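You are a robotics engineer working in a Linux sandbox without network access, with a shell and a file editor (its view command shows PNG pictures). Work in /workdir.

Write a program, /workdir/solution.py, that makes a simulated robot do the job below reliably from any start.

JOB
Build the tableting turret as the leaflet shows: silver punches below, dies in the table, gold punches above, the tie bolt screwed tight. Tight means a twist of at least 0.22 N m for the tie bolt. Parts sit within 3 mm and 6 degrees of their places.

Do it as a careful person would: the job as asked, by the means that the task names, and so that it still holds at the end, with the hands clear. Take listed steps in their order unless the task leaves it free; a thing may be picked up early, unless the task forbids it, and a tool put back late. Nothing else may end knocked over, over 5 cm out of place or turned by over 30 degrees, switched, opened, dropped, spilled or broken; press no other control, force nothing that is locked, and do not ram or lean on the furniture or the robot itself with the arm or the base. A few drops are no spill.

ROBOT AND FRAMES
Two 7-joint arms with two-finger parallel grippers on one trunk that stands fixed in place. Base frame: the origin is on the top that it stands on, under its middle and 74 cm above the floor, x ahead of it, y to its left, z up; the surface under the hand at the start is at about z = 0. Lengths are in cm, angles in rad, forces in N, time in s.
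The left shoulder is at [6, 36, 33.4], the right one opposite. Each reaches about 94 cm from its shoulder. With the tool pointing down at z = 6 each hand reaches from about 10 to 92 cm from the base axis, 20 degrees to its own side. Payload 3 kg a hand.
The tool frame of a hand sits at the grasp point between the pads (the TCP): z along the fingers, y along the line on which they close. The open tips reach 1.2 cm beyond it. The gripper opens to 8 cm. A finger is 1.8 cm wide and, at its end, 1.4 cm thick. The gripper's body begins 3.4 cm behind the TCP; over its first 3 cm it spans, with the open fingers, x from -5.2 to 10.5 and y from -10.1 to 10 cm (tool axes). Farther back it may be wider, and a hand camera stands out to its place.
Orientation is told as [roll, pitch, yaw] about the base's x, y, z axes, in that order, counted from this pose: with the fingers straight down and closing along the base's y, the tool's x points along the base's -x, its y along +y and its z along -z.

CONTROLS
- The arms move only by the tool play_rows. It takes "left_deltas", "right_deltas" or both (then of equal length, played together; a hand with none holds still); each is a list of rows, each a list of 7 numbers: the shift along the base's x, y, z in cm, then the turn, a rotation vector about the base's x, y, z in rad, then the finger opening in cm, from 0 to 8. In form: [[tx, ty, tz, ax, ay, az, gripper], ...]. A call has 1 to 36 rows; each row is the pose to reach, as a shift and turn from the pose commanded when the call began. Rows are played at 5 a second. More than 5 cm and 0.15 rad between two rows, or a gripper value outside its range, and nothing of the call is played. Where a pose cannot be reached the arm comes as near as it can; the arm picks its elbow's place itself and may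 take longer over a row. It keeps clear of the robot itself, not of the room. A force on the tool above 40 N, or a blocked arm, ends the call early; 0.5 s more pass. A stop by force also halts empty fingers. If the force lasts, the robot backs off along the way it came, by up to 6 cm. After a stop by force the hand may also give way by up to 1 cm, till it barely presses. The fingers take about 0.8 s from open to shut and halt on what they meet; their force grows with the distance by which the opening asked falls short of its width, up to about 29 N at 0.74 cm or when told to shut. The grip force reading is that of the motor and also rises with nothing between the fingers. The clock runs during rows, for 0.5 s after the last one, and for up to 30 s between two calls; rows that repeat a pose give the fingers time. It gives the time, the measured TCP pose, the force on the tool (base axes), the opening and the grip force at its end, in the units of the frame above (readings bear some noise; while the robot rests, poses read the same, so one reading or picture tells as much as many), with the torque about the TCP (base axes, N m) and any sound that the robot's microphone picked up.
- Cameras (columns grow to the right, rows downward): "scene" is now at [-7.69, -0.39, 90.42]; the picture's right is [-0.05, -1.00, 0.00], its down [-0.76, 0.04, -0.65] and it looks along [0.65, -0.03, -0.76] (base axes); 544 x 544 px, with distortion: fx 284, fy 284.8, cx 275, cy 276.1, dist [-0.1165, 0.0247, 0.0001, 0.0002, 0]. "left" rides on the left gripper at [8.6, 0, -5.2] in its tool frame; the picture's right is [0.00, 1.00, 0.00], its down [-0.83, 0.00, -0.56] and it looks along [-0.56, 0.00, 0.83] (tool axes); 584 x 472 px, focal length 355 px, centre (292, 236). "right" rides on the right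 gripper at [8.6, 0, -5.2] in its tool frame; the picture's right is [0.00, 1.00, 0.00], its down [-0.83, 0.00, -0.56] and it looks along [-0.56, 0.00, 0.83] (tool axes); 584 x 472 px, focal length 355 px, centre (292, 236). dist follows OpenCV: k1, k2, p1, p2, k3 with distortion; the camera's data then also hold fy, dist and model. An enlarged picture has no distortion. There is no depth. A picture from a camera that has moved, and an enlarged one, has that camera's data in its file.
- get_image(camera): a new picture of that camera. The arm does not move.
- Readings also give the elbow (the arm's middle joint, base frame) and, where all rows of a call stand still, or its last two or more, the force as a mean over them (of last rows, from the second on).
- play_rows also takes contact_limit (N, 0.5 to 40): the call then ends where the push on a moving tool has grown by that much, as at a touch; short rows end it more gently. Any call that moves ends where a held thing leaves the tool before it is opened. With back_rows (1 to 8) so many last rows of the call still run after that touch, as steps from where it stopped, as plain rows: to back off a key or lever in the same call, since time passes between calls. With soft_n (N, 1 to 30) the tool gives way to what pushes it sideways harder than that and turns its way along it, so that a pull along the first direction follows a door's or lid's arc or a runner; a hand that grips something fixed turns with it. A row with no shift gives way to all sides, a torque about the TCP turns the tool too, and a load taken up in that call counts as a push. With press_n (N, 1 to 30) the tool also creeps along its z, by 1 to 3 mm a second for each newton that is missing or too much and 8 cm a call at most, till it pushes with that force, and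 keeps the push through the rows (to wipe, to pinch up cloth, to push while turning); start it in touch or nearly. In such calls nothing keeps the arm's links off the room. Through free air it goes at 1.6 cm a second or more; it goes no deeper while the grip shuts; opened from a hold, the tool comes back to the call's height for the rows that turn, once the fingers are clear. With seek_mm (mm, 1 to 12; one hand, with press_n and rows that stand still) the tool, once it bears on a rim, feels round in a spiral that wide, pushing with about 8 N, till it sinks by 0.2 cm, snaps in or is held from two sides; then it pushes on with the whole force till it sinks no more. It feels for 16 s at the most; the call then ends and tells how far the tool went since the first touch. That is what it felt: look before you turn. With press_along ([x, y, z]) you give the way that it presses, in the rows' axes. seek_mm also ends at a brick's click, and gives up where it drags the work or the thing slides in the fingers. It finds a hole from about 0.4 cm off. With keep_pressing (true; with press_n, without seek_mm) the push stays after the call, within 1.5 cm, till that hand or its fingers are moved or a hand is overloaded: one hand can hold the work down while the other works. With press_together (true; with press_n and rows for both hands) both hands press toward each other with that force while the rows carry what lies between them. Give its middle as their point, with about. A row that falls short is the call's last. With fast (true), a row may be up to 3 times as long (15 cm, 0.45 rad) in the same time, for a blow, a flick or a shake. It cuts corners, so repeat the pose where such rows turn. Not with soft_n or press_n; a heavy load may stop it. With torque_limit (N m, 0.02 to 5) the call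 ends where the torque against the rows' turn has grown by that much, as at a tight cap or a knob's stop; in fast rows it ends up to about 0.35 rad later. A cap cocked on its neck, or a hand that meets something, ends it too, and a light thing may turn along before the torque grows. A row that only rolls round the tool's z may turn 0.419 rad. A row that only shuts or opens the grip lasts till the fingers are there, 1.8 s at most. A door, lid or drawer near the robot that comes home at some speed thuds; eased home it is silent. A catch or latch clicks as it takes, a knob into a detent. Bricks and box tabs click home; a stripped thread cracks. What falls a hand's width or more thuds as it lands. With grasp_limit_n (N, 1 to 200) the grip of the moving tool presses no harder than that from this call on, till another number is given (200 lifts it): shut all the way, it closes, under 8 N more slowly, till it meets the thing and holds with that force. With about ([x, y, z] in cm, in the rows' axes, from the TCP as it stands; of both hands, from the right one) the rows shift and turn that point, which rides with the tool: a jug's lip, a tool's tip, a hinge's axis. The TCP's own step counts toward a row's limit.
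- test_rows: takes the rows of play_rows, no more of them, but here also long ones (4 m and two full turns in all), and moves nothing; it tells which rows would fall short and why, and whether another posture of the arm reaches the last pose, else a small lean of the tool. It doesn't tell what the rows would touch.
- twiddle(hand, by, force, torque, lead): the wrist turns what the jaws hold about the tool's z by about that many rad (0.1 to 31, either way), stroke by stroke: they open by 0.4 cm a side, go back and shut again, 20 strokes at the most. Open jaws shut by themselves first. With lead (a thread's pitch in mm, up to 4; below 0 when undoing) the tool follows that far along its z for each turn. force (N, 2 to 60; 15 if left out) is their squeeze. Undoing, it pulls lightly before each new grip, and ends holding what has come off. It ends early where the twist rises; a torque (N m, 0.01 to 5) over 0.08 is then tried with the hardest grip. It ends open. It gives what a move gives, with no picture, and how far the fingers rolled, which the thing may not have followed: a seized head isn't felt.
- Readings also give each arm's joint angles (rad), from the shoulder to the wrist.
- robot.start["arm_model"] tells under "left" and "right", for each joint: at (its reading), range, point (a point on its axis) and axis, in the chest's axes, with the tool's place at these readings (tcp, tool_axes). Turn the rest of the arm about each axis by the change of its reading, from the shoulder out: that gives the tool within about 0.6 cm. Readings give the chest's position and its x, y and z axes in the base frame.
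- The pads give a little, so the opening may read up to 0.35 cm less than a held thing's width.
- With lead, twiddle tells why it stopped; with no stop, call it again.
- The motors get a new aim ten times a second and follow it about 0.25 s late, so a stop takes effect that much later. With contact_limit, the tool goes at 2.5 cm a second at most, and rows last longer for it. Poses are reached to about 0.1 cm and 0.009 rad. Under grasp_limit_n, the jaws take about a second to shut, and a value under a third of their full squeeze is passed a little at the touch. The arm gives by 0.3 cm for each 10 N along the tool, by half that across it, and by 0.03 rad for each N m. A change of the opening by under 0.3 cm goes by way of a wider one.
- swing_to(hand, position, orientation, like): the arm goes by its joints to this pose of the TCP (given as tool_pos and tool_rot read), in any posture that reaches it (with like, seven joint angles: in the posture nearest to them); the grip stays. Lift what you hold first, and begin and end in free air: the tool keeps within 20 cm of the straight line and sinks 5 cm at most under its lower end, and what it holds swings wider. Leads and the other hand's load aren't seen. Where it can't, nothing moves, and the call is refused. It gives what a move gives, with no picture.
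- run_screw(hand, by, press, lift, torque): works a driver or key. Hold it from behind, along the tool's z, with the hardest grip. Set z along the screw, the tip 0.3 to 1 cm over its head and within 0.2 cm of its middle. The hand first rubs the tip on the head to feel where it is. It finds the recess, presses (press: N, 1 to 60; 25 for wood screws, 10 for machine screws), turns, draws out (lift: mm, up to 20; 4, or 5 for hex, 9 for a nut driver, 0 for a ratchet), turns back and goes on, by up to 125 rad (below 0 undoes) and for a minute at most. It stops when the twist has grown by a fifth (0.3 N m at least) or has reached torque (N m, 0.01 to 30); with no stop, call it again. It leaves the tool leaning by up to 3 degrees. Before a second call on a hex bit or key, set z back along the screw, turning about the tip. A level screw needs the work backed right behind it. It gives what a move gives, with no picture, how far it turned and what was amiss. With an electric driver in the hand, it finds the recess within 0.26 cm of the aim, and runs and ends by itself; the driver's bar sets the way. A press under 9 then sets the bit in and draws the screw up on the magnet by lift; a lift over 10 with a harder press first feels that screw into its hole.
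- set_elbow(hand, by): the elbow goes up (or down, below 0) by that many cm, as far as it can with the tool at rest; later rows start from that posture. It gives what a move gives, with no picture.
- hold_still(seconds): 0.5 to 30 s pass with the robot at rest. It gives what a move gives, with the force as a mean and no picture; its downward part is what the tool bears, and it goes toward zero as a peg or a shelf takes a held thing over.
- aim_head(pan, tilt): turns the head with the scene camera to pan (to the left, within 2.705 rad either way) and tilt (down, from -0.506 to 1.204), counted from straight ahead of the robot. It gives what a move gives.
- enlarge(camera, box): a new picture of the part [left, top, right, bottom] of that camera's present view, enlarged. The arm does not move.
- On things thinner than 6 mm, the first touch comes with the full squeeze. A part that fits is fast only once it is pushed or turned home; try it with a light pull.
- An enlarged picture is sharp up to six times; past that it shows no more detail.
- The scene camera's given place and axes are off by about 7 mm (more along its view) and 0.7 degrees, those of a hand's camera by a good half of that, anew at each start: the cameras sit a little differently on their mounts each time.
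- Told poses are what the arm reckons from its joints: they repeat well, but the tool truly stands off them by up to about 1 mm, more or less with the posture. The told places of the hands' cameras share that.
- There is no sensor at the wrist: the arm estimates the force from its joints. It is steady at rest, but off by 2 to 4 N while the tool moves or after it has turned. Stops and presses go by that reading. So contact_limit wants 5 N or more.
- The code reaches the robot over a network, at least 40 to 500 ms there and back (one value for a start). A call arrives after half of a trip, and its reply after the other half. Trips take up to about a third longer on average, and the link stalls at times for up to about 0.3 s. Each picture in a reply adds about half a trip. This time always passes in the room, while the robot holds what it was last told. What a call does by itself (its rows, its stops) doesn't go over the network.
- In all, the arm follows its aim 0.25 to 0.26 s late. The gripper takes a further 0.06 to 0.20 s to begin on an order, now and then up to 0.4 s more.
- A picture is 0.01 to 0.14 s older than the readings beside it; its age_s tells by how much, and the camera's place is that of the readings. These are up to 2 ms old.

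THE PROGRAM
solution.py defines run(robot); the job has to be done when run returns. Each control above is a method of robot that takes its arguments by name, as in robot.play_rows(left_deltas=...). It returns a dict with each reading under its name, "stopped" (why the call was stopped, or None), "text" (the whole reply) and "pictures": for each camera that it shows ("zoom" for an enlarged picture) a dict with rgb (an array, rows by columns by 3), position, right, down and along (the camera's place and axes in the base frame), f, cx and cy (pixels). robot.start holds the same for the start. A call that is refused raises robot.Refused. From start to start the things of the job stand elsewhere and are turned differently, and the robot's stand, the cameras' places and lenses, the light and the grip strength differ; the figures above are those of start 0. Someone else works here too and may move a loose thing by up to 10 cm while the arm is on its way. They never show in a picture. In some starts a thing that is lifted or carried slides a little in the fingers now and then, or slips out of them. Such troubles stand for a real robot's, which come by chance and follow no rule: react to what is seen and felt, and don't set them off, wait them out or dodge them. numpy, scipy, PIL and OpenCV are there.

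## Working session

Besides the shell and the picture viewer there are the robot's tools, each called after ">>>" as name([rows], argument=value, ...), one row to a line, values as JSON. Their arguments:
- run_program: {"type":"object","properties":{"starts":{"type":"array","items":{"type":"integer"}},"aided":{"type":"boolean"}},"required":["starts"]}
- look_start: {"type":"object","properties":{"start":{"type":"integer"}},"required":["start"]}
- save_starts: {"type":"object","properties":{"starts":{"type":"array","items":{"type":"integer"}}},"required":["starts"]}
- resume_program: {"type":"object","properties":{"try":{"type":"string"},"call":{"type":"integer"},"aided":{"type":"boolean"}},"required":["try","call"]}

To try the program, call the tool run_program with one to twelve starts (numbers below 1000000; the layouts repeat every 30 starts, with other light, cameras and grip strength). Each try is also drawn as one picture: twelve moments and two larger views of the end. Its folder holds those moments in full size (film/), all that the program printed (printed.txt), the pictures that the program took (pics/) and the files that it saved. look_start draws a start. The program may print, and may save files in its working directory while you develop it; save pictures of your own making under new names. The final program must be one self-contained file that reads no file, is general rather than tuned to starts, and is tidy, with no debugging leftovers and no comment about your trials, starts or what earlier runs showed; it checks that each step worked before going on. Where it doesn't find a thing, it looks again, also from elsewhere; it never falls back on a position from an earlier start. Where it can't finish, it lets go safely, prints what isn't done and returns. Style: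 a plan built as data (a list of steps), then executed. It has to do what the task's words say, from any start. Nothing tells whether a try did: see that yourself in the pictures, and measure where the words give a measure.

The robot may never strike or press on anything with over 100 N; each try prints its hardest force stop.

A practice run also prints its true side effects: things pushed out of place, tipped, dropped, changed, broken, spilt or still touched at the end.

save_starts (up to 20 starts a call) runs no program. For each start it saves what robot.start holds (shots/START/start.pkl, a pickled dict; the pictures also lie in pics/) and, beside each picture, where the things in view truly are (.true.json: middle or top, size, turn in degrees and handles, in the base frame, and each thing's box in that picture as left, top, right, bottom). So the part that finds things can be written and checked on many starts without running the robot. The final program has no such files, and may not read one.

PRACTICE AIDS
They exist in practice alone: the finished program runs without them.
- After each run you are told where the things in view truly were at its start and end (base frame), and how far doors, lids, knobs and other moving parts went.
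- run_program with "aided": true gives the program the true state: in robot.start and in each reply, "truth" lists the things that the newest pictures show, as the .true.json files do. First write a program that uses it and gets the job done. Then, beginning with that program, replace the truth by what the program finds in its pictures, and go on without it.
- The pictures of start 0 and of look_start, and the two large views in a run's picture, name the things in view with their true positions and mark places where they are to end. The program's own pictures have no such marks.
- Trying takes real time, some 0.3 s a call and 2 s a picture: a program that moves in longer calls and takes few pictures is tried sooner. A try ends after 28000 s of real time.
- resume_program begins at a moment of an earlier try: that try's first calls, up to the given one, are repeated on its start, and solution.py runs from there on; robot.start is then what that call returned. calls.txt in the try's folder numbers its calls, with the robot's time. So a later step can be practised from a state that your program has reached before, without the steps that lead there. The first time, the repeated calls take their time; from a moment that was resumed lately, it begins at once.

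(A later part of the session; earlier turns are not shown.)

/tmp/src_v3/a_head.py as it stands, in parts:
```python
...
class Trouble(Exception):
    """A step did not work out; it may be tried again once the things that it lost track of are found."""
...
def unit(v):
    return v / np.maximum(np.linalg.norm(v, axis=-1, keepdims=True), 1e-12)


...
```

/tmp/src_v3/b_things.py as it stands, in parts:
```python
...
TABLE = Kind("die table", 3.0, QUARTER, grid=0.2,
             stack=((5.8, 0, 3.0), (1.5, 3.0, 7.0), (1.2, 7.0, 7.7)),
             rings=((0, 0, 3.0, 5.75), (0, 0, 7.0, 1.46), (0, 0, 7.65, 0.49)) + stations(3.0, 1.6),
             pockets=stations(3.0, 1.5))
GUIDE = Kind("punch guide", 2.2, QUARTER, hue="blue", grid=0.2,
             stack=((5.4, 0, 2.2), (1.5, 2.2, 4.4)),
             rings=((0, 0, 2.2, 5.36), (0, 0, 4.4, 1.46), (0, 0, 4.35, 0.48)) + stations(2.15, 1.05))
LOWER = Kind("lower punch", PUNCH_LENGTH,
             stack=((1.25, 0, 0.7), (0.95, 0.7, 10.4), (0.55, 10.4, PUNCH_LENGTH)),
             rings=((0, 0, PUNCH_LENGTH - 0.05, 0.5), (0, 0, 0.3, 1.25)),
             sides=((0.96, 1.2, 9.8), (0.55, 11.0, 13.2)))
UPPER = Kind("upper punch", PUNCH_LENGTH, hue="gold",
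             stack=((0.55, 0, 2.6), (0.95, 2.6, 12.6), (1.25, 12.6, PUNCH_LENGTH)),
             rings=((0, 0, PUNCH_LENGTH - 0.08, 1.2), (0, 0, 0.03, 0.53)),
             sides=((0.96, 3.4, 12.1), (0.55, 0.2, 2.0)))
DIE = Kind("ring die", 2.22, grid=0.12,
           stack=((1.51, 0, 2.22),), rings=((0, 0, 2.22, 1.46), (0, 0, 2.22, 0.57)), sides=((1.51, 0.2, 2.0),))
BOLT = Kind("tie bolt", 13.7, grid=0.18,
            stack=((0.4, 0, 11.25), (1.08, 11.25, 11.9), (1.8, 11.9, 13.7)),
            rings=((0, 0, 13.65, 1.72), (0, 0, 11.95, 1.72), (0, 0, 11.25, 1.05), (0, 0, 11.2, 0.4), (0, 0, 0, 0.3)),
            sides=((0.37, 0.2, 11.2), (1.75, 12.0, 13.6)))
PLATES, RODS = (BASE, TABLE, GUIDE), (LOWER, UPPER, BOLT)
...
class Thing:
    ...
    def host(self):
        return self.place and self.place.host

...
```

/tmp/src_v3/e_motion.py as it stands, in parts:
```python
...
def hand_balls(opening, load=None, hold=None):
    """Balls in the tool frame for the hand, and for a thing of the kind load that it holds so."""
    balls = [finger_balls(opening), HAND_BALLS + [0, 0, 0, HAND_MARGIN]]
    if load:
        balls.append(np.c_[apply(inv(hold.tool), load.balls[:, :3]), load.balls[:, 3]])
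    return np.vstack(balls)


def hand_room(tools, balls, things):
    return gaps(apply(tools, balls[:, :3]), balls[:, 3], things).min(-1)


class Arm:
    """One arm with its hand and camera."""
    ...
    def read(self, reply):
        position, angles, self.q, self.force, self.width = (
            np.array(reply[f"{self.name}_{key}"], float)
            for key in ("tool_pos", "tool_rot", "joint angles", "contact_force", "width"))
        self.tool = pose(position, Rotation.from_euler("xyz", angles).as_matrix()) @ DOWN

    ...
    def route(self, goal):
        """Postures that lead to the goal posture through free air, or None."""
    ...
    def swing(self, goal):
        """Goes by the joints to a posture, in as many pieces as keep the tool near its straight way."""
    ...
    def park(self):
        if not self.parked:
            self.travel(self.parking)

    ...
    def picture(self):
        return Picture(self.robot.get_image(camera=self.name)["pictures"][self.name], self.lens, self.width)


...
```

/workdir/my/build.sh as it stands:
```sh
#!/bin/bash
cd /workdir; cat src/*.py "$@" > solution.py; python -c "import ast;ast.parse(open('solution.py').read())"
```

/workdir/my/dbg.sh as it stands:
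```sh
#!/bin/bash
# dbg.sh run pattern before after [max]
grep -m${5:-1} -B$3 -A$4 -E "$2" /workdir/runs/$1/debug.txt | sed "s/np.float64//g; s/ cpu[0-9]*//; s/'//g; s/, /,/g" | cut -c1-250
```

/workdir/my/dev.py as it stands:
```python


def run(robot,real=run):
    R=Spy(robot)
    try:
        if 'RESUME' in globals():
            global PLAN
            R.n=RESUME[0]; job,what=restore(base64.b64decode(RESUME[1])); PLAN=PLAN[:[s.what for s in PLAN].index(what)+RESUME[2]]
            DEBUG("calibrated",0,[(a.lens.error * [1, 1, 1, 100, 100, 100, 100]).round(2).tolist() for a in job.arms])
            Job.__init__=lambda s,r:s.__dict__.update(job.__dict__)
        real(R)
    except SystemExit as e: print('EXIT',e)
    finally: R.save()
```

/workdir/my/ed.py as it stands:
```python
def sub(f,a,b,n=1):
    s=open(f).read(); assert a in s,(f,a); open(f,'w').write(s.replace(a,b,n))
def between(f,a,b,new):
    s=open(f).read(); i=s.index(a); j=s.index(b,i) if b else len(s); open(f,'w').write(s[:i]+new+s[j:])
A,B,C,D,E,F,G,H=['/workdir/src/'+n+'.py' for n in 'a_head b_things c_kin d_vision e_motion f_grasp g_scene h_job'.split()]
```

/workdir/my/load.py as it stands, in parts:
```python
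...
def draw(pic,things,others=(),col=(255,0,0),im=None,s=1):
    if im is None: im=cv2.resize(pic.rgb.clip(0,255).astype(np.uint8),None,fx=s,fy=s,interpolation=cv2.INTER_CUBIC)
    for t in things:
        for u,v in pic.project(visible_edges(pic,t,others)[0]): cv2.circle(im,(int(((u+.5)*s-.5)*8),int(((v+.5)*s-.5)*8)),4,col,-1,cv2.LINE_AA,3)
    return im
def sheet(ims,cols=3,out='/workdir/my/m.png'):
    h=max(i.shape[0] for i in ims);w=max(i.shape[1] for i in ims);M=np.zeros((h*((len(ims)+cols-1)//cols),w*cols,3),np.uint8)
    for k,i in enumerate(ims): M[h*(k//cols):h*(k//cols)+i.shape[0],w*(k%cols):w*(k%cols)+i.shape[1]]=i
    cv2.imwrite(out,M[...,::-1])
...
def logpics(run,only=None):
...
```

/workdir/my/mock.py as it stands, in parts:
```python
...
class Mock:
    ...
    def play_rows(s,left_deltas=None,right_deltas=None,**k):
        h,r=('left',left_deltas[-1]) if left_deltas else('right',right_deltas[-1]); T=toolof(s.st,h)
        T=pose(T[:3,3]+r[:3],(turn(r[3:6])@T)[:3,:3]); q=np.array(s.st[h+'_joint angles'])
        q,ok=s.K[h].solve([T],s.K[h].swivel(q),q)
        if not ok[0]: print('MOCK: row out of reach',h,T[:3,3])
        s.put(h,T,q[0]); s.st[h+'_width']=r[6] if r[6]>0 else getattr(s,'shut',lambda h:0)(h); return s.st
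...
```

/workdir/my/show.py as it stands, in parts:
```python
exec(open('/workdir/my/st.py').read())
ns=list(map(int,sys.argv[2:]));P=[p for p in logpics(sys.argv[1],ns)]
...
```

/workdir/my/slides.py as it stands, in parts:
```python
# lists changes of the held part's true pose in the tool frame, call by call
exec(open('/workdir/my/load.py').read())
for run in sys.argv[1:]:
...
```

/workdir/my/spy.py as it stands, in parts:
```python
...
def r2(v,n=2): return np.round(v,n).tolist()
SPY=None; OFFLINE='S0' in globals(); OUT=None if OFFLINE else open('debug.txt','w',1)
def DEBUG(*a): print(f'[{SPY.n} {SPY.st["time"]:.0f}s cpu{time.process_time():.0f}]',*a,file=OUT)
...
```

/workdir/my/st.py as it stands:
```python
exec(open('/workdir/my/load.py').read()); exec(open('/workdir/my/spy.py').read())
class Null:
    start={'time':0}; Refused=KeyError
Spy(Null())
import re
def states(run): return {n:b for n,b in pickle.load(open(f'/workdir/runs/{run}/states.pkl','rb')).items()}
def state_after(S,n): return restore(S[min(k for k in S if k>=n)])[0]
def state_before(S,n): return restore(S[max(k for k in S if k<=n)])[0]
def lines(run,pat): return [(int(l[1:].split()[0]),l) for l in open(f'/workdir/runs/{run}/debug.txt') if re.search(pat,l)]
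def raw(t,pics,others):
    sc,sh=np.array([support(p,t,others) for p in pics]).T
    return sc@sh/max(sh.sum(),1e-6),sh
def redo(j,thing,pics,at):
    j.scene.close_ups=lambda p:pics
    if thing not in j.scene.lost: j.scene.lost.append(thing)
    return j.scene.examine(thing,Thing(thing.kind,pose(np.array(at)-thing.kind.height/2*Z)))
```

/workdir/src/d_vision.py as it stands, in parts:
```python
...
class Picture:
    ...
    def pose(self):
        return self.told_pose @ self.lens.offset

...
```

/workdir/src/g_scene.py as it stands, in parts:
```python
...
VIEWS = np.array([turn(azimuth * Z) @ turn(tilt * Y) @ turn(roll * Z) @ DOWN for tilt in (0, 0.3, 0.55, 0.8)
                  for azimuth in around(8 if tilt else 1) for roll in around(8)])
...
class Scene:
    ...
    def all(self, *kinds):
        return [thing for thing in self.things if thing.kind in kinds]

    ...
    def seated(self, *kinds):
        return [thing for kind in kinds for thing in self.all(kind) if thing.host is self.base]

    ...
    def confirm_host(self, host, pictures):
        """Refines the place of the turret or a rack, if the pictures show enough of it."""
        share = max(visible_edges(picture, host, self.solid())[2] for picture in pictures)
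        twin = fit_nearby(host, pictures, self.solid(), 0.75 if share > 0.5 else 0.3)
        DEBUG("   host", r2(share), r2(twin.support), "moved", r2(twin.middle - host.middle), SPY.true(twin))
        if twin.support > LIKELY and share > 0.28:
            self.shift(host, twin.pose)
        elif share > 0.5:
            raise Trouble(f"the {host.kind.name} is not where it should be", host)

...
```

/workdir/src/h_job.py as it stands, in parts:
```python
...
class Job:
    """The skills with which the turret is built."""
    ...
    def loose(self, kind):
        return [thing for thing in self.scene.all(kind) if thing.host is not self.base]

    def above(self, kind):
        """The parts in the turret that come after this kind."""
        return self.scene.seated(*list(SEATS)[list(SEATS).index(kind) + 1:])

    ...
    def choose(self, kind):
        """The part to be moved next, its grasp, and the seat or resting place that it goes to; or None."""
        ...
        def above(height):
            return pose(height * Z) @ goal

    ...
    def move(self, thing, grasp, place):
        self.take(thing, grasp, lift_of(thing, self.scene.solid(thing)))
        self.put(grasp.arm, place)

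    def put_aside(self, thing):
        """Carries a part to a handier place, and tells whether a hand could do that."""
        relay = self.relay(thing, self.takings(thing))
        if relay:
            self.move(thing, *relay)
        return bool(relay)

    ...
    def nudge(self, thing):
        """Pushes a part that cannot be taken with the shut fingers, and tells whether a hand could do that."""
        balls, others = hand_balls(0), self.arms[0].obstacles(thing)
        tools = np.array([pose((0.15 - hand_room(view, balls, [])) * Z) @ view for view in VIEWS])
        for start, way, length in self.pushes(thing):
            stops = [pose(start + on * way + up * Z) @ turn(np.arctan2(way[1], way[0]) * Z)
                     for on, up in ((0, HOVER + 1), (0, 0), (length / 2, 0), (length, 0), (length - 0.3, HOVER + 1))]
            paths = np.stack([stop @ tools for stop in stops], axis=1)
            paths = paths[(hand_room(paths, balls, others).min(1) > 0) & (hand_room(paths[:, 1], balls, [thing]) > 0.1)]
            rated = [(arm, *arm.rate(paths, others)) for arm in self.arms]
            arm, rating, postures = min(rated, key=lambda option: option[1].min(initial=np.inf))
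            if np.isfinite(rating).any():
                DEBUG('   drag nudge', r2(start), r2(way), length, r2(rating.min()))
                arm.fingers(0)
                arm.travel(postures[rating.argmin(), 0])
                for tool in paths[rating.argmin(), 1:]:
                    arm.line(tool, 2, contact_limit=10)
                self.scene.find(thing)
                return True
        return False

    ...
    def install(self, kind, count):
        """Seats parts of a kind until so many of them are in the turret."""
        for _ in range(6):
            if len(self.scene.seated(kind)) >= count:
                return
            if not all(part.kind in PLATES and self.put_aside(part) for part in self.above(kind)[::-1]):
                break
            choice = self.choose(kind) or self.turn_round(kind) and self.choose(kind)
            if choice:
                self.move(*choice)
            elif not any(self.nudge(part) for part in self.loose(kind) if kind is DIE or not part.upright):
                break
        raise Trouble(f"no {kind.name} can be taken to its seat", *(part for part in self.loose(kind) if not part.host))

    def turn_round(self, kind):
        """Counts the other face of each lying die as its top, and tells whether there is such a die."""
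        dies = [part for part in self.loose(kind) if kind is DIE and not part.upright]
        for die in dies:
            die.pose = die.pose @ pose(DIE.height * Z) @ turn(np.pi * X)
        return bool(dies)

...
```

View /workdir/my/m.png

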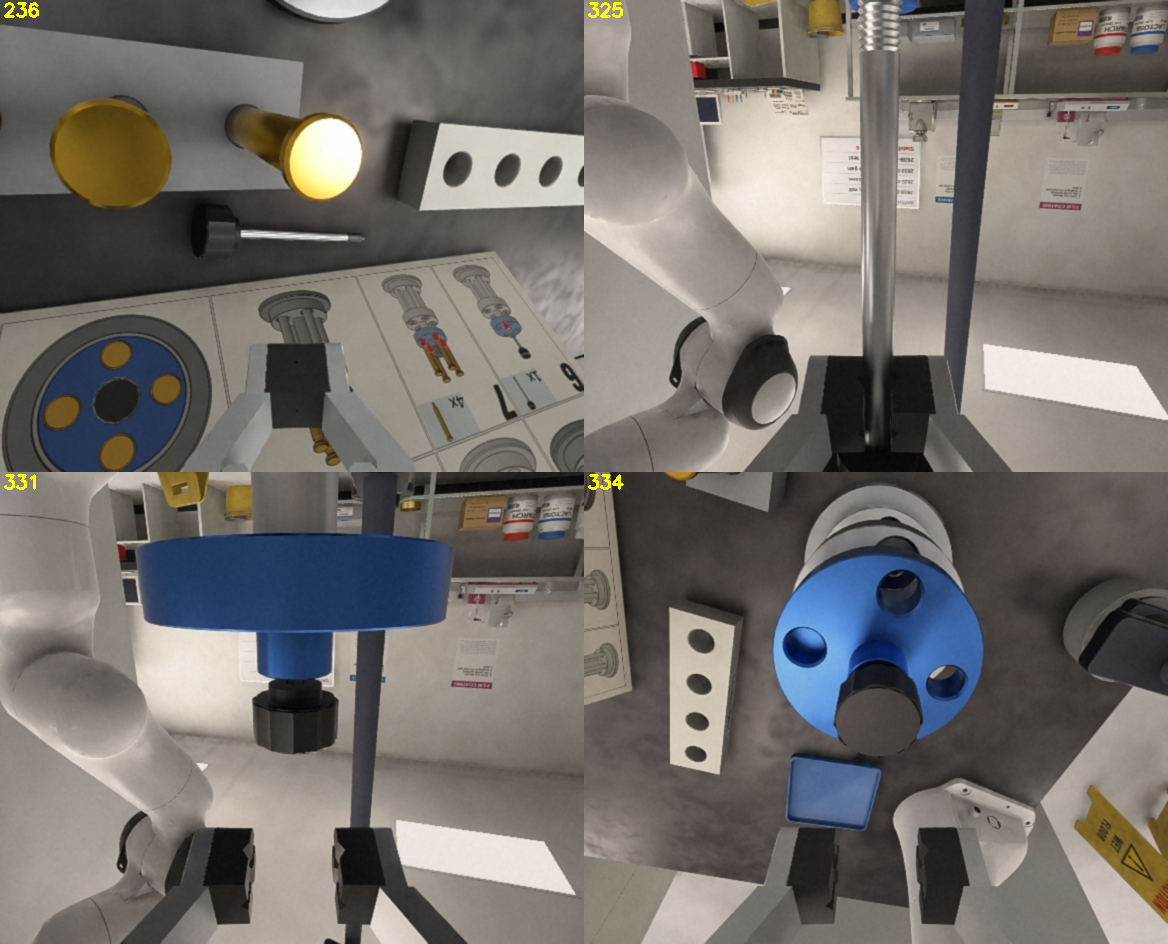

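```bash
cd /workdir && export OMP_NUM_THREADS=1 OPENBLAS_NUM_THREADS=1 && python - <<'E'
exec(open('my/ed.py').read())
sub(G,'''        """Refines the place of the turret or a rack, if the pictures show enough of it."""
''','''        """Refines the place of the turret or a rack, if the pictures show enough of it from above."""
        face = host.pose[:3, 3] + host.kind.face * Z
        pictures = [picture for picture in pictures if unit(picture.eye - face)[2] > 0.4]
        if not pictures:
            return
''')
sub(H,'''for view in VIEWS])
        for start, way''','''for view in VIEWS])
        tools = tools[tools[:, 2, 3] < 1.8]
        for start, way''')
between(H,"        for _ in range(6):\n            if len(self.scene.seated","    def turn_round",'''        for _ in range(6):
            if len(self.scene.seated(kind)) >= count or not self.advance(kind):
                break
        if len(self.scene.seated(kind)) < count:
            strays = [part for part in self.loose(kind) if not part.host]
            raise Trouble(f"no {kind.name} can be taken to its seat", *strays)

    def advance(self, kind):
        """Moves a part of this kind to its seat or to a handier place, and tells whether a hand could do that."""
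        if not all(part.kind in PLATES and self.put_aside(part) for part in self.above(kind)[::-1]):
            return False
        choice = self.choose(kind) or self.turn_round(kind) and self.choose(kind)
        if choice:
            self.move(*choice)
        return bool(choice) or any(self.nudge(part) for part in self.loose(kind) if kind is DIE or not part.upright)

''')
exec(open('my/load.py').read())
b=hand_balls(0);z=np.array([(0.15-hand_room(v,b,[])) for v in VIEWS]);print(np.unique(z.round(2),return_counts=True))
E
grep -H "slipped" runs/*/printed.txt | cut -c1-120; python my/slides.py runs/025* runs/026* 2>&1 | cut -c1-200
```

```text
(array([1.35, 1.47, 1.49, 1.51, 1.55, 1.62, 1.65, 1.82, 2.51, 3.56, 4.34, 4.98]), array([ 8, 16,  8,  8,  8, 16, 32, 32, 16, 32,  8, 16]))
runs/023_start1/printed.txt:fit ring die 2 of 4: the ring die slipped out of the left hand
runs/025_start1 grip 26.0 holds 15
runs/025_start10 grip 44.0 holds 16
runs/025_start38 grip 40.1 holds 7
runs/025_start56 grip 36.0 holds 9
runs/026_start47 grip 31.0 holds 18
runs/026_start59 grip 29.0 holds 18
runs/026_start68 grip 31.0 holds 17
  300 play_rows tie bolt t 718.6 moved in tool [-0.35  0.06  1.02] at [1.7 0.1 2.7] tilt 83 101 up [ 0.36 -0.26 -0.9 ] w 0.61
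  301 swing_to tie bolt t 723.8 moved in tool [-0.87 -0.03  1.03] at [0.8 0.  3.8] tilt 101 125 up [ 0.36 -0.25 -0.9 ] w 0.65
  305 swing_to tie bolt t 733.3 moved in tool [ 1.02 -0.16 -0.92] at [ 1.7 -0.1  2.8] tilt 126 100 up [ 0.37 -0.26 -0.89] w 0.65
  307 play_rows tie bolt t 735.5 moved in tool [ 0.13 -0.01 -0.35] at [ 1.8 -0.1  2.5] tilt 100 93 up [ 0.36 -0.26 -0.89] w 0.65
runs/026_start86 grip 38.0 holds 16
```

```bash
cd /workdir && head -3 runs/025_start1/printed.txt | cut -c1-200; grep -n -E "TROUBLE|found" runs/025_start1/debug.txt | head -12 | cut -c1-160;  python my/slides.py runs/023* 2>&1 | cut -c1-200; for r in runs/023* runs/024*; do echo $r $(grep -m1 TROUBLE $r/debug.txt); done
```

```text
check the upper punches: the punch guide could not be found
find the parts: the punch guide could not be found
find the parts: the punch guide could not be found
62:[109 266s cpu143]    found lower punch [21.67, 2.84, 7.87] lean 0.0 True ('off', [-0.03, -0.16, -0.03], 'tilt', 0)
83:[142 329s cpu154]    found lower punch [29.15, 2.83, 7.87] lean 0.0 True ('off', [-0.15, -0.07, -0.03], 'tilt', 0)
86:[148 346s cpu160]    found lower punch [25.31, -0.93, 7.87] lean 0.0 True ('off', [-0.19, -0.13, -0.03], 'tilt', 0)
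89:[152 358s cpu164]    found lower punch [25.38, 6.67, 7.87] lean 0.0 True ('off', [-0.12, -0.03, -0.03], 'tilt', 0)
93:[181 451s cpu251]    found lower punch [21.55, 2.9, 7.87] lean 0.0 True ('off', [-0.15, -0.1, -0.03], 'tilt', 0)
108:[201 493s cpu261]    found ring die [29.26, 2.74, 14.33] lean 0.0 True ('off', [-0.04, -0.16, 0.03], 'tilt', 0)
122:[222 538s cpu272]    found ring die [25.42, -0.99, 14.33] lean 0.0 True ('off', [-0.08, -0.19, 0.03], 'tilt', 0)
138:[247 600s cpu284]    found ring die [25.44, 6.67, 14.33] lean 0.0 True ('off', [-0.06, -0.03, 0.03], 'tilt', 0)
226:[438 1110s cpu340] TROUBLE the punch guide could not be found 
228:[491 1225s cpu357] TROUBLE the punch guide could not be found 
230:[544 1340s cpu371] TROUBLE the punch guide could not be found 
232:[597 1456s cpu387] TROUBLE the punch guide could not be found 
  49 swing_to turret base t 131.7 moved in tool [-0.11  0.04  0.25] at [-1.3  0.1  4.7] tilt 1 1 up [ 0.26 -0.   -0.97] w 2.94
runs/023_start0 grip 28.7 holds 1
  147 swing_to LOST ring die t 317.5
runs/023_start1 grip 26.0 holds 7
runs/023_start10 grip 43.95 holds 6
  82 swing_to LOST turret base t 240.6
runs/023_start14 grip 34.9 holds 3
runs/023_start20 grip 41.05 holds 2
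runs/023_start24 grip 39.0 holds 7
  127 swing_to die table t 315.0 moved in tool [1.26 0.01 0.72] at [-0.1  0.   3.1] tilt 9 12 up [ 0. -0. -1.] w 2.97
  128 swing_to die table t 318.9 moved in tool [-0.94 -0.02 -0.25] at [-1.   0.   2.9] tilt 12 13 up [ 0.7  -0.   -0.71] w 2.97
runs/023_start27 grip 35.0 holds 22
runs/023_start28 grip 38.0 holds 18
  48 swing_to turret base t 122.0 moved in tool [-0.27  0.    0.42] at [-2.2  0.1  4.5] tilt 0 0 up [ 0.49 -0.   -0.87] w 2.93
  49 swing_to turret base t 124.5 moved in tool [-0.35  0.02  0.43] at [-2.6  0.1  4.9] tilt 0 0 up [ 0.5  -0.   -0.87] w 2.89
  142 swing_to ring die t 312.2 moved in tool [-0.16 -0.02  0.16] at [-1.2 -0.1  1.7] tilt 2 3 up [ 0.5   0.   -0.87] w 2.93
  188 swing_to ring die t 395.7 moved in tool [-0.23  0.05 -0.02] at [-0.7  0.1  1.5] tilt 0 4 up [ 0.44  0.   -0.9 ] w 2.93
  300 play_rows tie bolt t 597.2 moved in tool [-0.17  0.    0.26] at [ 1.2 -0.   2.5] tilt 83 90 up [ 0.58 -0.26 -0.77] w 0.65
  301 swing_to tie bolt t 599.2 moved in tool [-0.16 -0.04  0.25] at [ 1.1 -0.   2.8] tilt 90 97 up [ 0.6   0.13 -0.79] w 0.65
  304 play_rows tie bolt t 601.5 moved in tool [ 0.17  0.07 -0.22] at [ 1.2 -0.   2.6] tilt 98 91 up [ 0.58  0.25 -0.77] w 0.65
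runs/023_start3 grip 26.0 holds 19
  48 swing_to turret base t 127.6 moved in tool [-0.   -0.02  1.16] at [-0.1 -0.   5.4] tilt 0 0 up [-0.02 -0.   -1.  ] w 2.93
  49 play_rows turret base t 128.5 moved in tool [0.09 0.   0.36] at [ 0.  -0.   5.7] tilt 0 0 up [-0.02 -0.01 -1.  ] w 2.9
  50 swing_to LOST turret base t 130.3
runs/023_start4 grip 21.3 holds 1
  48 swing_to LOST turret base t 122.3
runs/023_start8 grip 20.1 holds 1
  48 swing_to turret base t 125.5 moved in tool [-1.05  0.02  1.83] at [-3.2 -0.   5.7] tilt 0 0 up [ 0.5   0.   -0.87] w 2.99
  50 swing_to LOST turret base t 128.3
runs/023_start9 grip 21.3 holds 1
runs/023_start0 [46 126s cpu130] TROUBLE the turret base did not come up
runs/023_start1 [147 318s cpu160] TROUBLE the ring die slipped out of the left hand
runs/023_start10 [139 291s cpu224] TROUBLE the ring die is not where it was
runs/023_start14 [48 127s cpu199] TROUBLE the turret base did not come up
runs/023_start20 [61 151s cpu116] TROUBLE the turret base did not come up
runs/023_start24 [153 302s cpu164] TROUBLE the ring die did not come to rest at its place
runs/023_start27 [46 133s cpu116] TROUBLE the turret base did not come up
runs/023_start28 [46 118s cpu117] TROUBLE the turret base did not come up
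runs/023_start3 [46 119s cpu114] TROUBLE the turret base did not come up
runs/023_start4 [46 125s cpu111] TROUBLE the turret base did not come up
runs/023_start8 [46 120s cpu131] TROUBLE the turret base did not come up
runs/023_start9 [46 122s cpu115] TROUBLE the turret base did not come up
runs/024_start13
```

```bash
cd /workdir && cat > my/fault.py <<'E'


# practice only: lets go of carried parts now and then, to exercise the recovery
FAULT=dict(rng=None,left=4,plan=None)
CHANCE={LOWER:.25,TABLE:.4,DIE:.25,GUIDE:.5,BOLT:.6,UPPER:.35}
def _hover(s,arm,place,real=Job.hover):
    F=FAULT
    if F['rng'] is None: F['rng']=np.random.default_rng(int(np.asarray(SPY.start['pictures']['left']['rgb'],np.int64).sum()))
    if F['left'] and F['rng'].random()<CHANCE[arm.held.kind]:
        F['left']-=1; F['plan']=min(1,F['rng'].uniform(0,1.1))
    return real(s,arm,place)
def _travel(s,goal,real=Arm.travel):
    share=FAULT['plan']
    if share is None or not s.held: return real(s,goal)
    FAULT['plan']=None; s.other.park(); way=np.vstack([s.q,s.route(goal)]); at=share*(len(way)-1)-1e-6; k=max(int(at),0)
    for q in way[1:k+1]: s.swing(q)
    s.swing(way[k]+(at-k)*(way[k+1]-way[k]))
    DEBUG('FAULT drop',s.held.kind.name,r2(share),r2(s.held.middle,1))
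    SPY.play_rows(**{s.name+'_deltas':[[0.]*6+[float(s.hold.opening)]]*3+[[0.]*7]*4})
    for q in way[k+1:]: s.swing(q)
Job.hover=_hover; Arm.travel=_travel
E
my/build.sh my/spy.py my/fault.py my/dev.py
```

```text
(no output)
```

>>> run_program(starts=[32,35,36], aided=true)

```text
start 32: the program ran to its end; ended at 626 s after 302 calls; force stops 0; side effects: none; picture: runs/027_start32/film.png
truly, at the start (base frame, cm): turret base middle [77.4, -1.1, 6.6], turned 99.0 degrees; die table middle [75.5, -18.6, 3.9], turned 105.0 degrees; punch guide middle [86.2, 23.6, 2.2], turned 95.0 degrees; lower punch middle [60.2, -31.2, 7.5], turned 82.0 degrees; ring die middle [88.6, -13.1, 1.1], turned -167.0 degrees; upper punch middle [60.9, -3.5, 7.5], turned 88.0 degrees; lower punch middle [61.0, -25.8, 7.5], turned 82.0 degrees; ring die middle [86.7, -36.1, 1.1], turned -91.0 degrees; upper punch middle [61.1, 2.0, 7.5], turned 88.0 degrees; lower punch middle [61.8, -20.3, 7.5], turned 82.0 degrees; ring die middle [73.9, -36.6, 1.5], turned -60.0 degrees; upper punch middle [61.3, 7.5, 7.5], turned 88.0 degrees; lower punch middle [62.5, -14.9, 7.5], turned 82.0 degrees; ring die middle [51.3, -37.1, 1.1], turned -132.0 degrees; upper punch middle [61.5, 13.0, 7.5], turned 88.0 degrees; tie bolt middle [59.0, 33.4, 1.2], turned -2.0 degrees
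truly, at the end (base frame, cm): turret base middle [73.1, -3.8, 6.6], turned 103.0 degrees; die table middle [73.1, -3.8, 16.3], turned 103.0 degrees; punch guide middle [73.1, -3.8, 21.6], turned 103.0 degrees; lower punch middle [69.4, -4.7, 7.9], turned 88.0 degrees; ring die middle [69.4, -4.7, 14.3], turned -170.0 degrees; upper punch middle [60.9, -3.5, 7.5], turned 88.0 degrees; lower punch middle [73.9, -7.5, 7.9], turned 73.0 degrees; upper punch middle [61.1, 2.0, 7.5], turned 88.0 degrees; lower punch middle [72.2, -0.1, 7.9], turned 117.0 degrees; ring die middle [76.8, -2.9, 14.3], turned -31.0 degrees; upper punch middle [61.3, 7.5, 7.5], turned 88.0 degrees; lower punch middle [76.8, -3.0, 7.9], turned 103.0 degrees; ring die middle [73.9, -7.4, 14.3], turned 163.0 degrees; upper punch middle [61.5, 13.0, 7.5], turned 88.0 degrees; tie bolt middle [68.6, -10.7, 1.2], turned -95.0 degrees
fit lower punch 1 of 4: the lower punch slipped out of the left hand
fit lower punch 3 of 4: the lower punch slipped out of the left hand
fit the tie bolt: the tie bolt slipped out of the left hand
fit the tie bolt: the tie bolt slipped out of the right hand
fit the tie bolt: no tie bolt can be taken to its seat
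fit the tie bolt: no tie bolt can be taken to its seat
fit the tie bolt: no tie bolt can be taken to its seat
fit the tie bolt: no tie bolt can be taken to its seat
Not done: fit the tie bolt; screw the tie bolt tight; fit upper punch 1 of 4; fit upper punch 2 of 4; fit upper punch 3 of 4; fit upper punch 4 of 4; check the upper punches

start 35: the program ran to its end; ended at 1272 s after 422 calls; force stops 0; side effects: tt low2 on the floor; picture: runs/027_start35/film.png
truly, at the start (base frame, cm): turret base middle [78.8, -0.9, 6.6], turned 116.0 degrees; die table middle [84.6, -20.0, 3.9], turned -95.0 degrees; punch guide middle [80.7, 22.5, 2.2], turned -167.0 degrees; lower punch middle [61.0, -31.3, 7.5], turned 90.0 degrees; ring die middle [70.8, -22.7, 1.1], turned -73.0 degrees; upper punch middle [54.0, -3.4, 7.5], turned 80.0 degrees; lower punch middle [61.0, -25.8, 7.5], turned 90.0 degrees; ring die middle [52.6, -22.6, 1.1], turned -174.0 degrees; upper punch middle [55.0, 2.0, 7.5], turned 80.0 degrees; lower punch middle [61.0, -20.3, 7.5], turned 90.0 degrees; ring die middle [93.1, -42.9, 1.1], turned 166.0 degrees; upper punch middle [55.9, 7.4, 7.5], turned 80.0 degrees; lower punch middle [61.0, -14.8, 7.5], turned 90.0 degrees; ring die middle [64.2, -45.3, 1.1], turned -15.0 degrees; upper punch middle [56.9, 12.8, 7.5], turned 80.0 degrees; tie bolt middle [61.2, 32.2, 1.2], turned -125.0 degrees
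truly, at the end (base frame, cm): turret base middle [72.9, -3.7, 6.6], turned 117.0 degrees; die table middle [89.8, -14.8, 3.9], turned -94.0 degrees; punch guide middle [80.8, 22.6, 2.2], turned -167.0 degrees; lower punch middle [69.6, -5.4, 7.9], turned 143.0 degrees; ring die middle [71.0, -23.1, 1.1], turned -74.0 degrees; upper punch middle [54.0, -3.4, 7.5], turned 80.0 degrees; lower punch middle [76.3, -2.0, 7.9], turned -72.0 degrees; ring die middle [52.6, -22.6, 1.1], turned -174.0 degrees; upper punch middle [55.0, 2.0, 7.5], turned 80.0 degrees; ring die middle [93.1, -42.9, 1.1], turned 166.0 degrees; upper punch middle [55.9, 7.4, 7.5], turned 80.0 degrees; lower punch middle [74.6, -7.2, 7.9], turned 71.0 degrees; ring die middle [64.2, -45.3, 1.1], turned -15.0 degrees; upper punch middle [56.9, 12.8, 7.5], turned 80.0 degrees; tie bolt middle [61.2, 32.2, 1.2], turned -125.0 degrees
fit lower punch 1 of 4: the lower punch slipped out of the left hand
fit lower punch 1 of 4: the lower punch is not where it should be
fit lower punch 1 of 4: the lower punch slipped out of the right hand
fit lower punch 1 of 4: the lower punch slipped out of the right hand
fit lower punch 3 of 4: the lower punch slipped out of the right hand
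fit lower punch 4 of 4: no lower punch can be taken to its seat
fit lower punch 4 of 4: no lower punch can be taken to its seat
fit lower punch 4 of 4: no lower punch can be taken to its seat
fit lower punch 4 of 4: no lower punch can be taken to its seat
fit lower punch 4 of 4: no lower punch can be taken to its seat
fit lower punch 4 of 4: no lower punch can be taken to its seat
Not done: fit lower punch 4 of 4; check the lower punches; fit the die table; check the die table over the punches; fit ring die 1 of 4; fit ring die 2 of 4; fit ring die 3 of 4; fit ring die 4 of 4; check the dies; fit the punch guide; fit the tie bolt; screw the tie bolt tight; fit upper punch 1 of 4; fit upper punch 2 of 4; fit upper punch 3 of 4; fit upper punch 4 of 4; check the upper punches

start 36: the program ran to its end; ended at 551 s after 165 calls; force stops 0; side effects: none; picture: runs/027_start36/film.png
truly, at the start (base frame, cm): turret base middle [75.6, -2.5, 6.6], turned 95.0 degrees; die table middle [73.3, -18.8, 3.9], turned 94.0 degrees; punch guide middle [71.5, 26.3, 2.2], turned 77.0 degrees; lower punch middle [56.3, -28.9, 7.5], turned 79.0 degrees; ring die middle [75.3, -35.9, 1.5], turned 158.0 degrees; upper punch middle [55.9, -2.8, 7.5], turned 80.0 degrees; lower punch middle [57.4, -23.5, 7.5], turned 79.0 degrees; ring die middle [44.5, -34.1, 1.1], turned -41.0 degrees; upper punch middle [56.9, 2.6, 7.5], turned 80.0 degrees; lower punch middle [58.5, -18.1, 7.5], turned 79.0 degrees; ring die middle [83.5, -20.4, 1.1], turned -13.0 degrees; upper punch middle [57.9, 8.0, 7.5], turned 80.0 degrees; lower punch middle [59.5, -12.7, 7.5], turned 79.0 degrees; ring die middle [73.8, -47.2, 1.1], turned 160.0 degrees; upper punch middle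 [58.9, 13.4, 7.5], turned 80.0 degrees; tie bolt middle [51.7, 29.8, 1.2], turned 151.0 degrees
truly, at the end (base frame, cm): turret base middle [72.8, -3.7, 6.6], turned 96.0 degrees; die table middle [73.3, -18.8, 3.9], turned 94.0 degrees; punch guide middle [71.5, 26.3, 2.2], turned 77.0 degrees; lower punch middle [56.3, -28.9, 7.5], turned 79.0 degrees; ring die middle [75.3, -35.9, 1.5], turned 158.0 degrees; upper punch middle [55.9, -2.8, 7.5], turned 80.0 degrees; lower punch middle [57.4, -23.5, 7.5], turned 79.0 degrees; ring die middle [44.5, -34.1, 1.1], turned -41.0 degrees; upper punch middle [56.9, 2.6, 7.5], turned 80.0 degrees; lower punch middle [58.5, -18.1, 7.5], turned 79.0 degrees; ring die middle [83.5, -20.4, 1.1], turned -13.0 degrees; upper punch middle [57.9, 8.0, 7.5], turned 80.0 degrees; lower punch middle [80.8, -14.2, 2.6], turned 24.0 degrees; ring die middle [73.8, -47.2, 1.1], turned 160.0 degrees; upper punch middle [58.9, 13.4, 7.5], turned 80.0 degrees; tie bolt middle [51.7, 29.8, 1.2], turned 151.0 degrees
fit lower punch 1 of 4: the lower punch slipped out of the left hand
fit lower punch 1 of 4: no lower punch can be taken to its seat
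fit lower punch 1 of 4: no lower punch can be taken to its seat
fit lower punch 1 of 4: no lower punch can be taken to its seat
fit lower punch 1 of 4: no lower punch can be taken to its seat
fit lower punch 1 of 4: no lower punch can be taken to its seat
Not done: fit lower punch 1 of 4; fit lower punch 2 of 4; fit lower punch 3 of 4; fit lower punch 4 of 4; check the lower punches; fit the die table; check the die table over the punches; fit ring die 1 of 4; fit ring die 2 of 4; fit ring die 3 of 4; fit ring die 4 of 4; check the dies; fit the punch guide; fit the tie bolt; screw the tie bolt tight; fit upper punch 1 of 4; fit upper punch 2 of 4; fit upper punch 3 of 4; fit upper punch 4 of 4; check the upper punches
```

```bash
cd /workdir; cat > my/ev.sh <<'E'
#!/bin/bash
# ev.sh run [max]: faults, troubles, finds
grep -E "FAULT|TROUBLE|found|nudge|drag" /workdir/runs/$1/debug.txt | sed "s/np.float64//g; s/ cpu[0-9]*//; s/'//g; s/, /,/g; s/  */ /g" | grep -v slipped| cut -c1-150 | head -${2:-16}
E
chmod +x my/ev.sh; for r in 32 35 36; do my/ev.sh 027_start$r $([ $r = 36 ] && echo 6 || echo 15); echo; done; ls runs/027_start32/film | tail -4
```

```text
[46 121s] drag [-4.5,-3.0]
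[60 148s] FAULT drop lower punch 0.94 [76.9,-3.1,14.6]
[67 159s] found lower punch [76.85,-3.08,7.87] lean 0.0 True (off,[0.05,-0.18,-0.03],tilt,0)
[90 211s] FAULT drop lower punch 1 [73.9,-7.6,13.3]
[98 224s] found lower punch [74.0,-7.66,7.87] lean 0.0 True (off,[0.1,-0.16,-0.03],tilt,0)
[233 473s] FAULT drop tie bolt 0.69 [72.6,0.2,31.8]
[258 517s] found tie bolt [77.53,-17.44,1.2] lean 83.3 False (off,[0.03,-0.24,-0.0],tilt,83)
[266 540s] FAULT drop tie bolt 0.65 [71.8,-14.2,34.8]
[274 556s] found tie bolt [68.64,-10.77,1.2] lean 83.3 False (off,[0.04,-0.07,-0.0],tilt,83)
[274 556s] TROUBLE no tie bolt can be taken to its seat 
[285 584s] found tie bolt [68.69,-10.68,1.2] lean 83.3 False (off,[0.09,0.02,-0.0],tilt,83)
[285 584s] TROUBLE no tie bolt can be taken to its seat 
[294 604s] found tie bolt [68.67,-10.76,1.2] lean 83.3 False (off,[0.07,-0.06,-0.0],tilt,83)
[294 604s] TROUBLE no tie bolt can be taken to its seat 
[301 621s] found tie bolt [68.64,-10.77,1.2] lean 83.3 False (off,[0.04,-0.07,-0.0],tilt,83)

[46 130s] drag [-6.0,-3.0]
[59 162s] FAULT drop lower punch 0.63 [76.0,-2.4,20.5]
[67 179s] found lower punch [74.95,-9.44,9.91] lean 20.32 False (off,[13.95,5.36,2.41],tilt,0)
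[69 196s] TROUBLE the lower punch is not where it should be 
[134 346s] found lower punch [28.37,-10.34,1.05] lean 91.78 False (off,[-32.63,4.46,-6.45],tilt,0)
[143 375s] FAULT drop lower punch 0.25 [69.6,-19.7,13.3]
[170 438s] found lower punch [73.72,-24.76,1.06] lean 91.78 False (off,[-0.38,-0.06,-0.54],tilt,88)
[178 469s] FAULT drop lower punch 0.54 [64.0,-38.2,8.9]
[186 484s] found lower punch [58.67,-35.86,0.94] lean 91.78 False (off,[-0.33,0.04,-0.16],tilt,92)
[239 598s] FAULT drop lower punch 0.9 [70.5,-0.6,13.7]
[253 628s] found lower punch [75.5,18.16,1.06] lean 91.78 False (off,[-0.1,-0.14,-0.04],tilt,92)
[253 628s] drag nudge [71.83,23.62,0.0] [-0.26,-0.97,0.0] 6.5 0.05
[266 688s] found lower punch [74.74,15.49,0.98] lean 91.78 False (off,[-0.26,-0.01,-0.02],tilt,92)
[298 755s] TROUBLE no lower punch can be taken to its seat 
[316 793s] found lower punch [26.85,12.62,1.07] lean 91.78 False (off,[-42.75,18.02,-6.83],tilt,0)

[46 129s] drag [-3.0,-1.5]
[59 163s] FAULT drop lower punch 0.36 [72.9,-9.8,17.1]
[82 215s] found lower punch [80.69,-14.34,3.05] lean 89.72 False (off,[-0.11,-0.14,0.45],tilt,89)
[82 215s] TROUBLE no lower punch can be taken to its seat 
[96 276s] found lower punch [80.69,-14.33,3.05] lean 89.72 False (off,[-0.11,-0.13,0.45],tilt,89)
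[96 276s] TROUBLE no lower punch can be taken to its seat 

08_344s.png
09_434s.png
10_511s.png
11_626s.png
```

```bash
cd /workdir && export OMP_NUM_THREADS=1 OPENBLAS_NUM_THREADS=1 && cat > my/mshow.py <<'E'
# mshow.py run:n,n run:n ...
exec(open('/workdir/my/st.py').read())
ims=[]
for a in sys.argv[1:]:
    run,ns=a.split(':')
    ims+=[cv2.putText(cv2.resize(draw(p,[]),None,fx=.75,fy=.75,interpolation=cv2.INTER_AREA),f'{run[9:]}:{p.n}',(3,16),0,.6,(255,255,0),2) for p in logpics(run,list(map(int,ns.split(','))))]
sheet(ims,2 if len(ims) in(2,4) else 3)
E
python my/mshow.py 027_start32:274 027_start35:67,134,316 027_start36:82,96;  my/dbg.sh 027_start35 "FAULT" 0 14 | grep -E "exam|found"
```

```text
[67 179s]    examined [76.1,-2.3,6.7] [([74.9,-9.4,9.9],20,0.8,1),([74.9,-9.4,9.9],20,0.8,1),([71.4,-1.6,10.2],20,0.52,0),([71.4,-1.6,10.2],20,0.52,0)]
[67 179s]    found lower punch [74.95,-9.44,9.91] lean 20.32 False (off,[13.95,5.36,2.41],tilt,0)
[73 204s]    examined [74.9,-9.4,9.9] [([65.1,-19.9,2.8],91,0.53,1),([74.0,-2.2,8.0],21,0.47,0),([74.0,-2.2,8.0],21,0.47,0),([68.5,-10.1,5.4],125,0.45,0)]
[97 265s]    examined [61.1,-46.3,6.7] [([67.0,-35.9,1.1],92,0.51,1),([67.5,-36.9,0.5],103,0.37,0),([67.1,-34.0,0.6],86,0.37,0),([59.6,-45.5,6.4],15,0.26,1)]
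[105 283s]    examined [49.0,-32.1,1.1] [([43.6,-28.1,13.3],112,0.18,0),([49.2,-40.5,13.2],125,0.1,0),([48.5,-32.6,1.1],92,0.08,1)]
[110 294s]    examined [26.7,-0.5,1.1] [([26.7,-0.5,1.1],92,0.05,1),([26.7,-0.5,1.1],92,0.0,1),([26.7,-0.5,1.1],92,0.0,1)]
[118 311s]    examined [49.1,-10.3,1.0] [([48.6,-17.3,2.8],92,0.47,1),([48.7,-9.4,2.7],96,0.46,1),([49.5,-18.4,1.0],92,0.45,1),([49.6,-18.9,0.6],90,0.44,0)]
```

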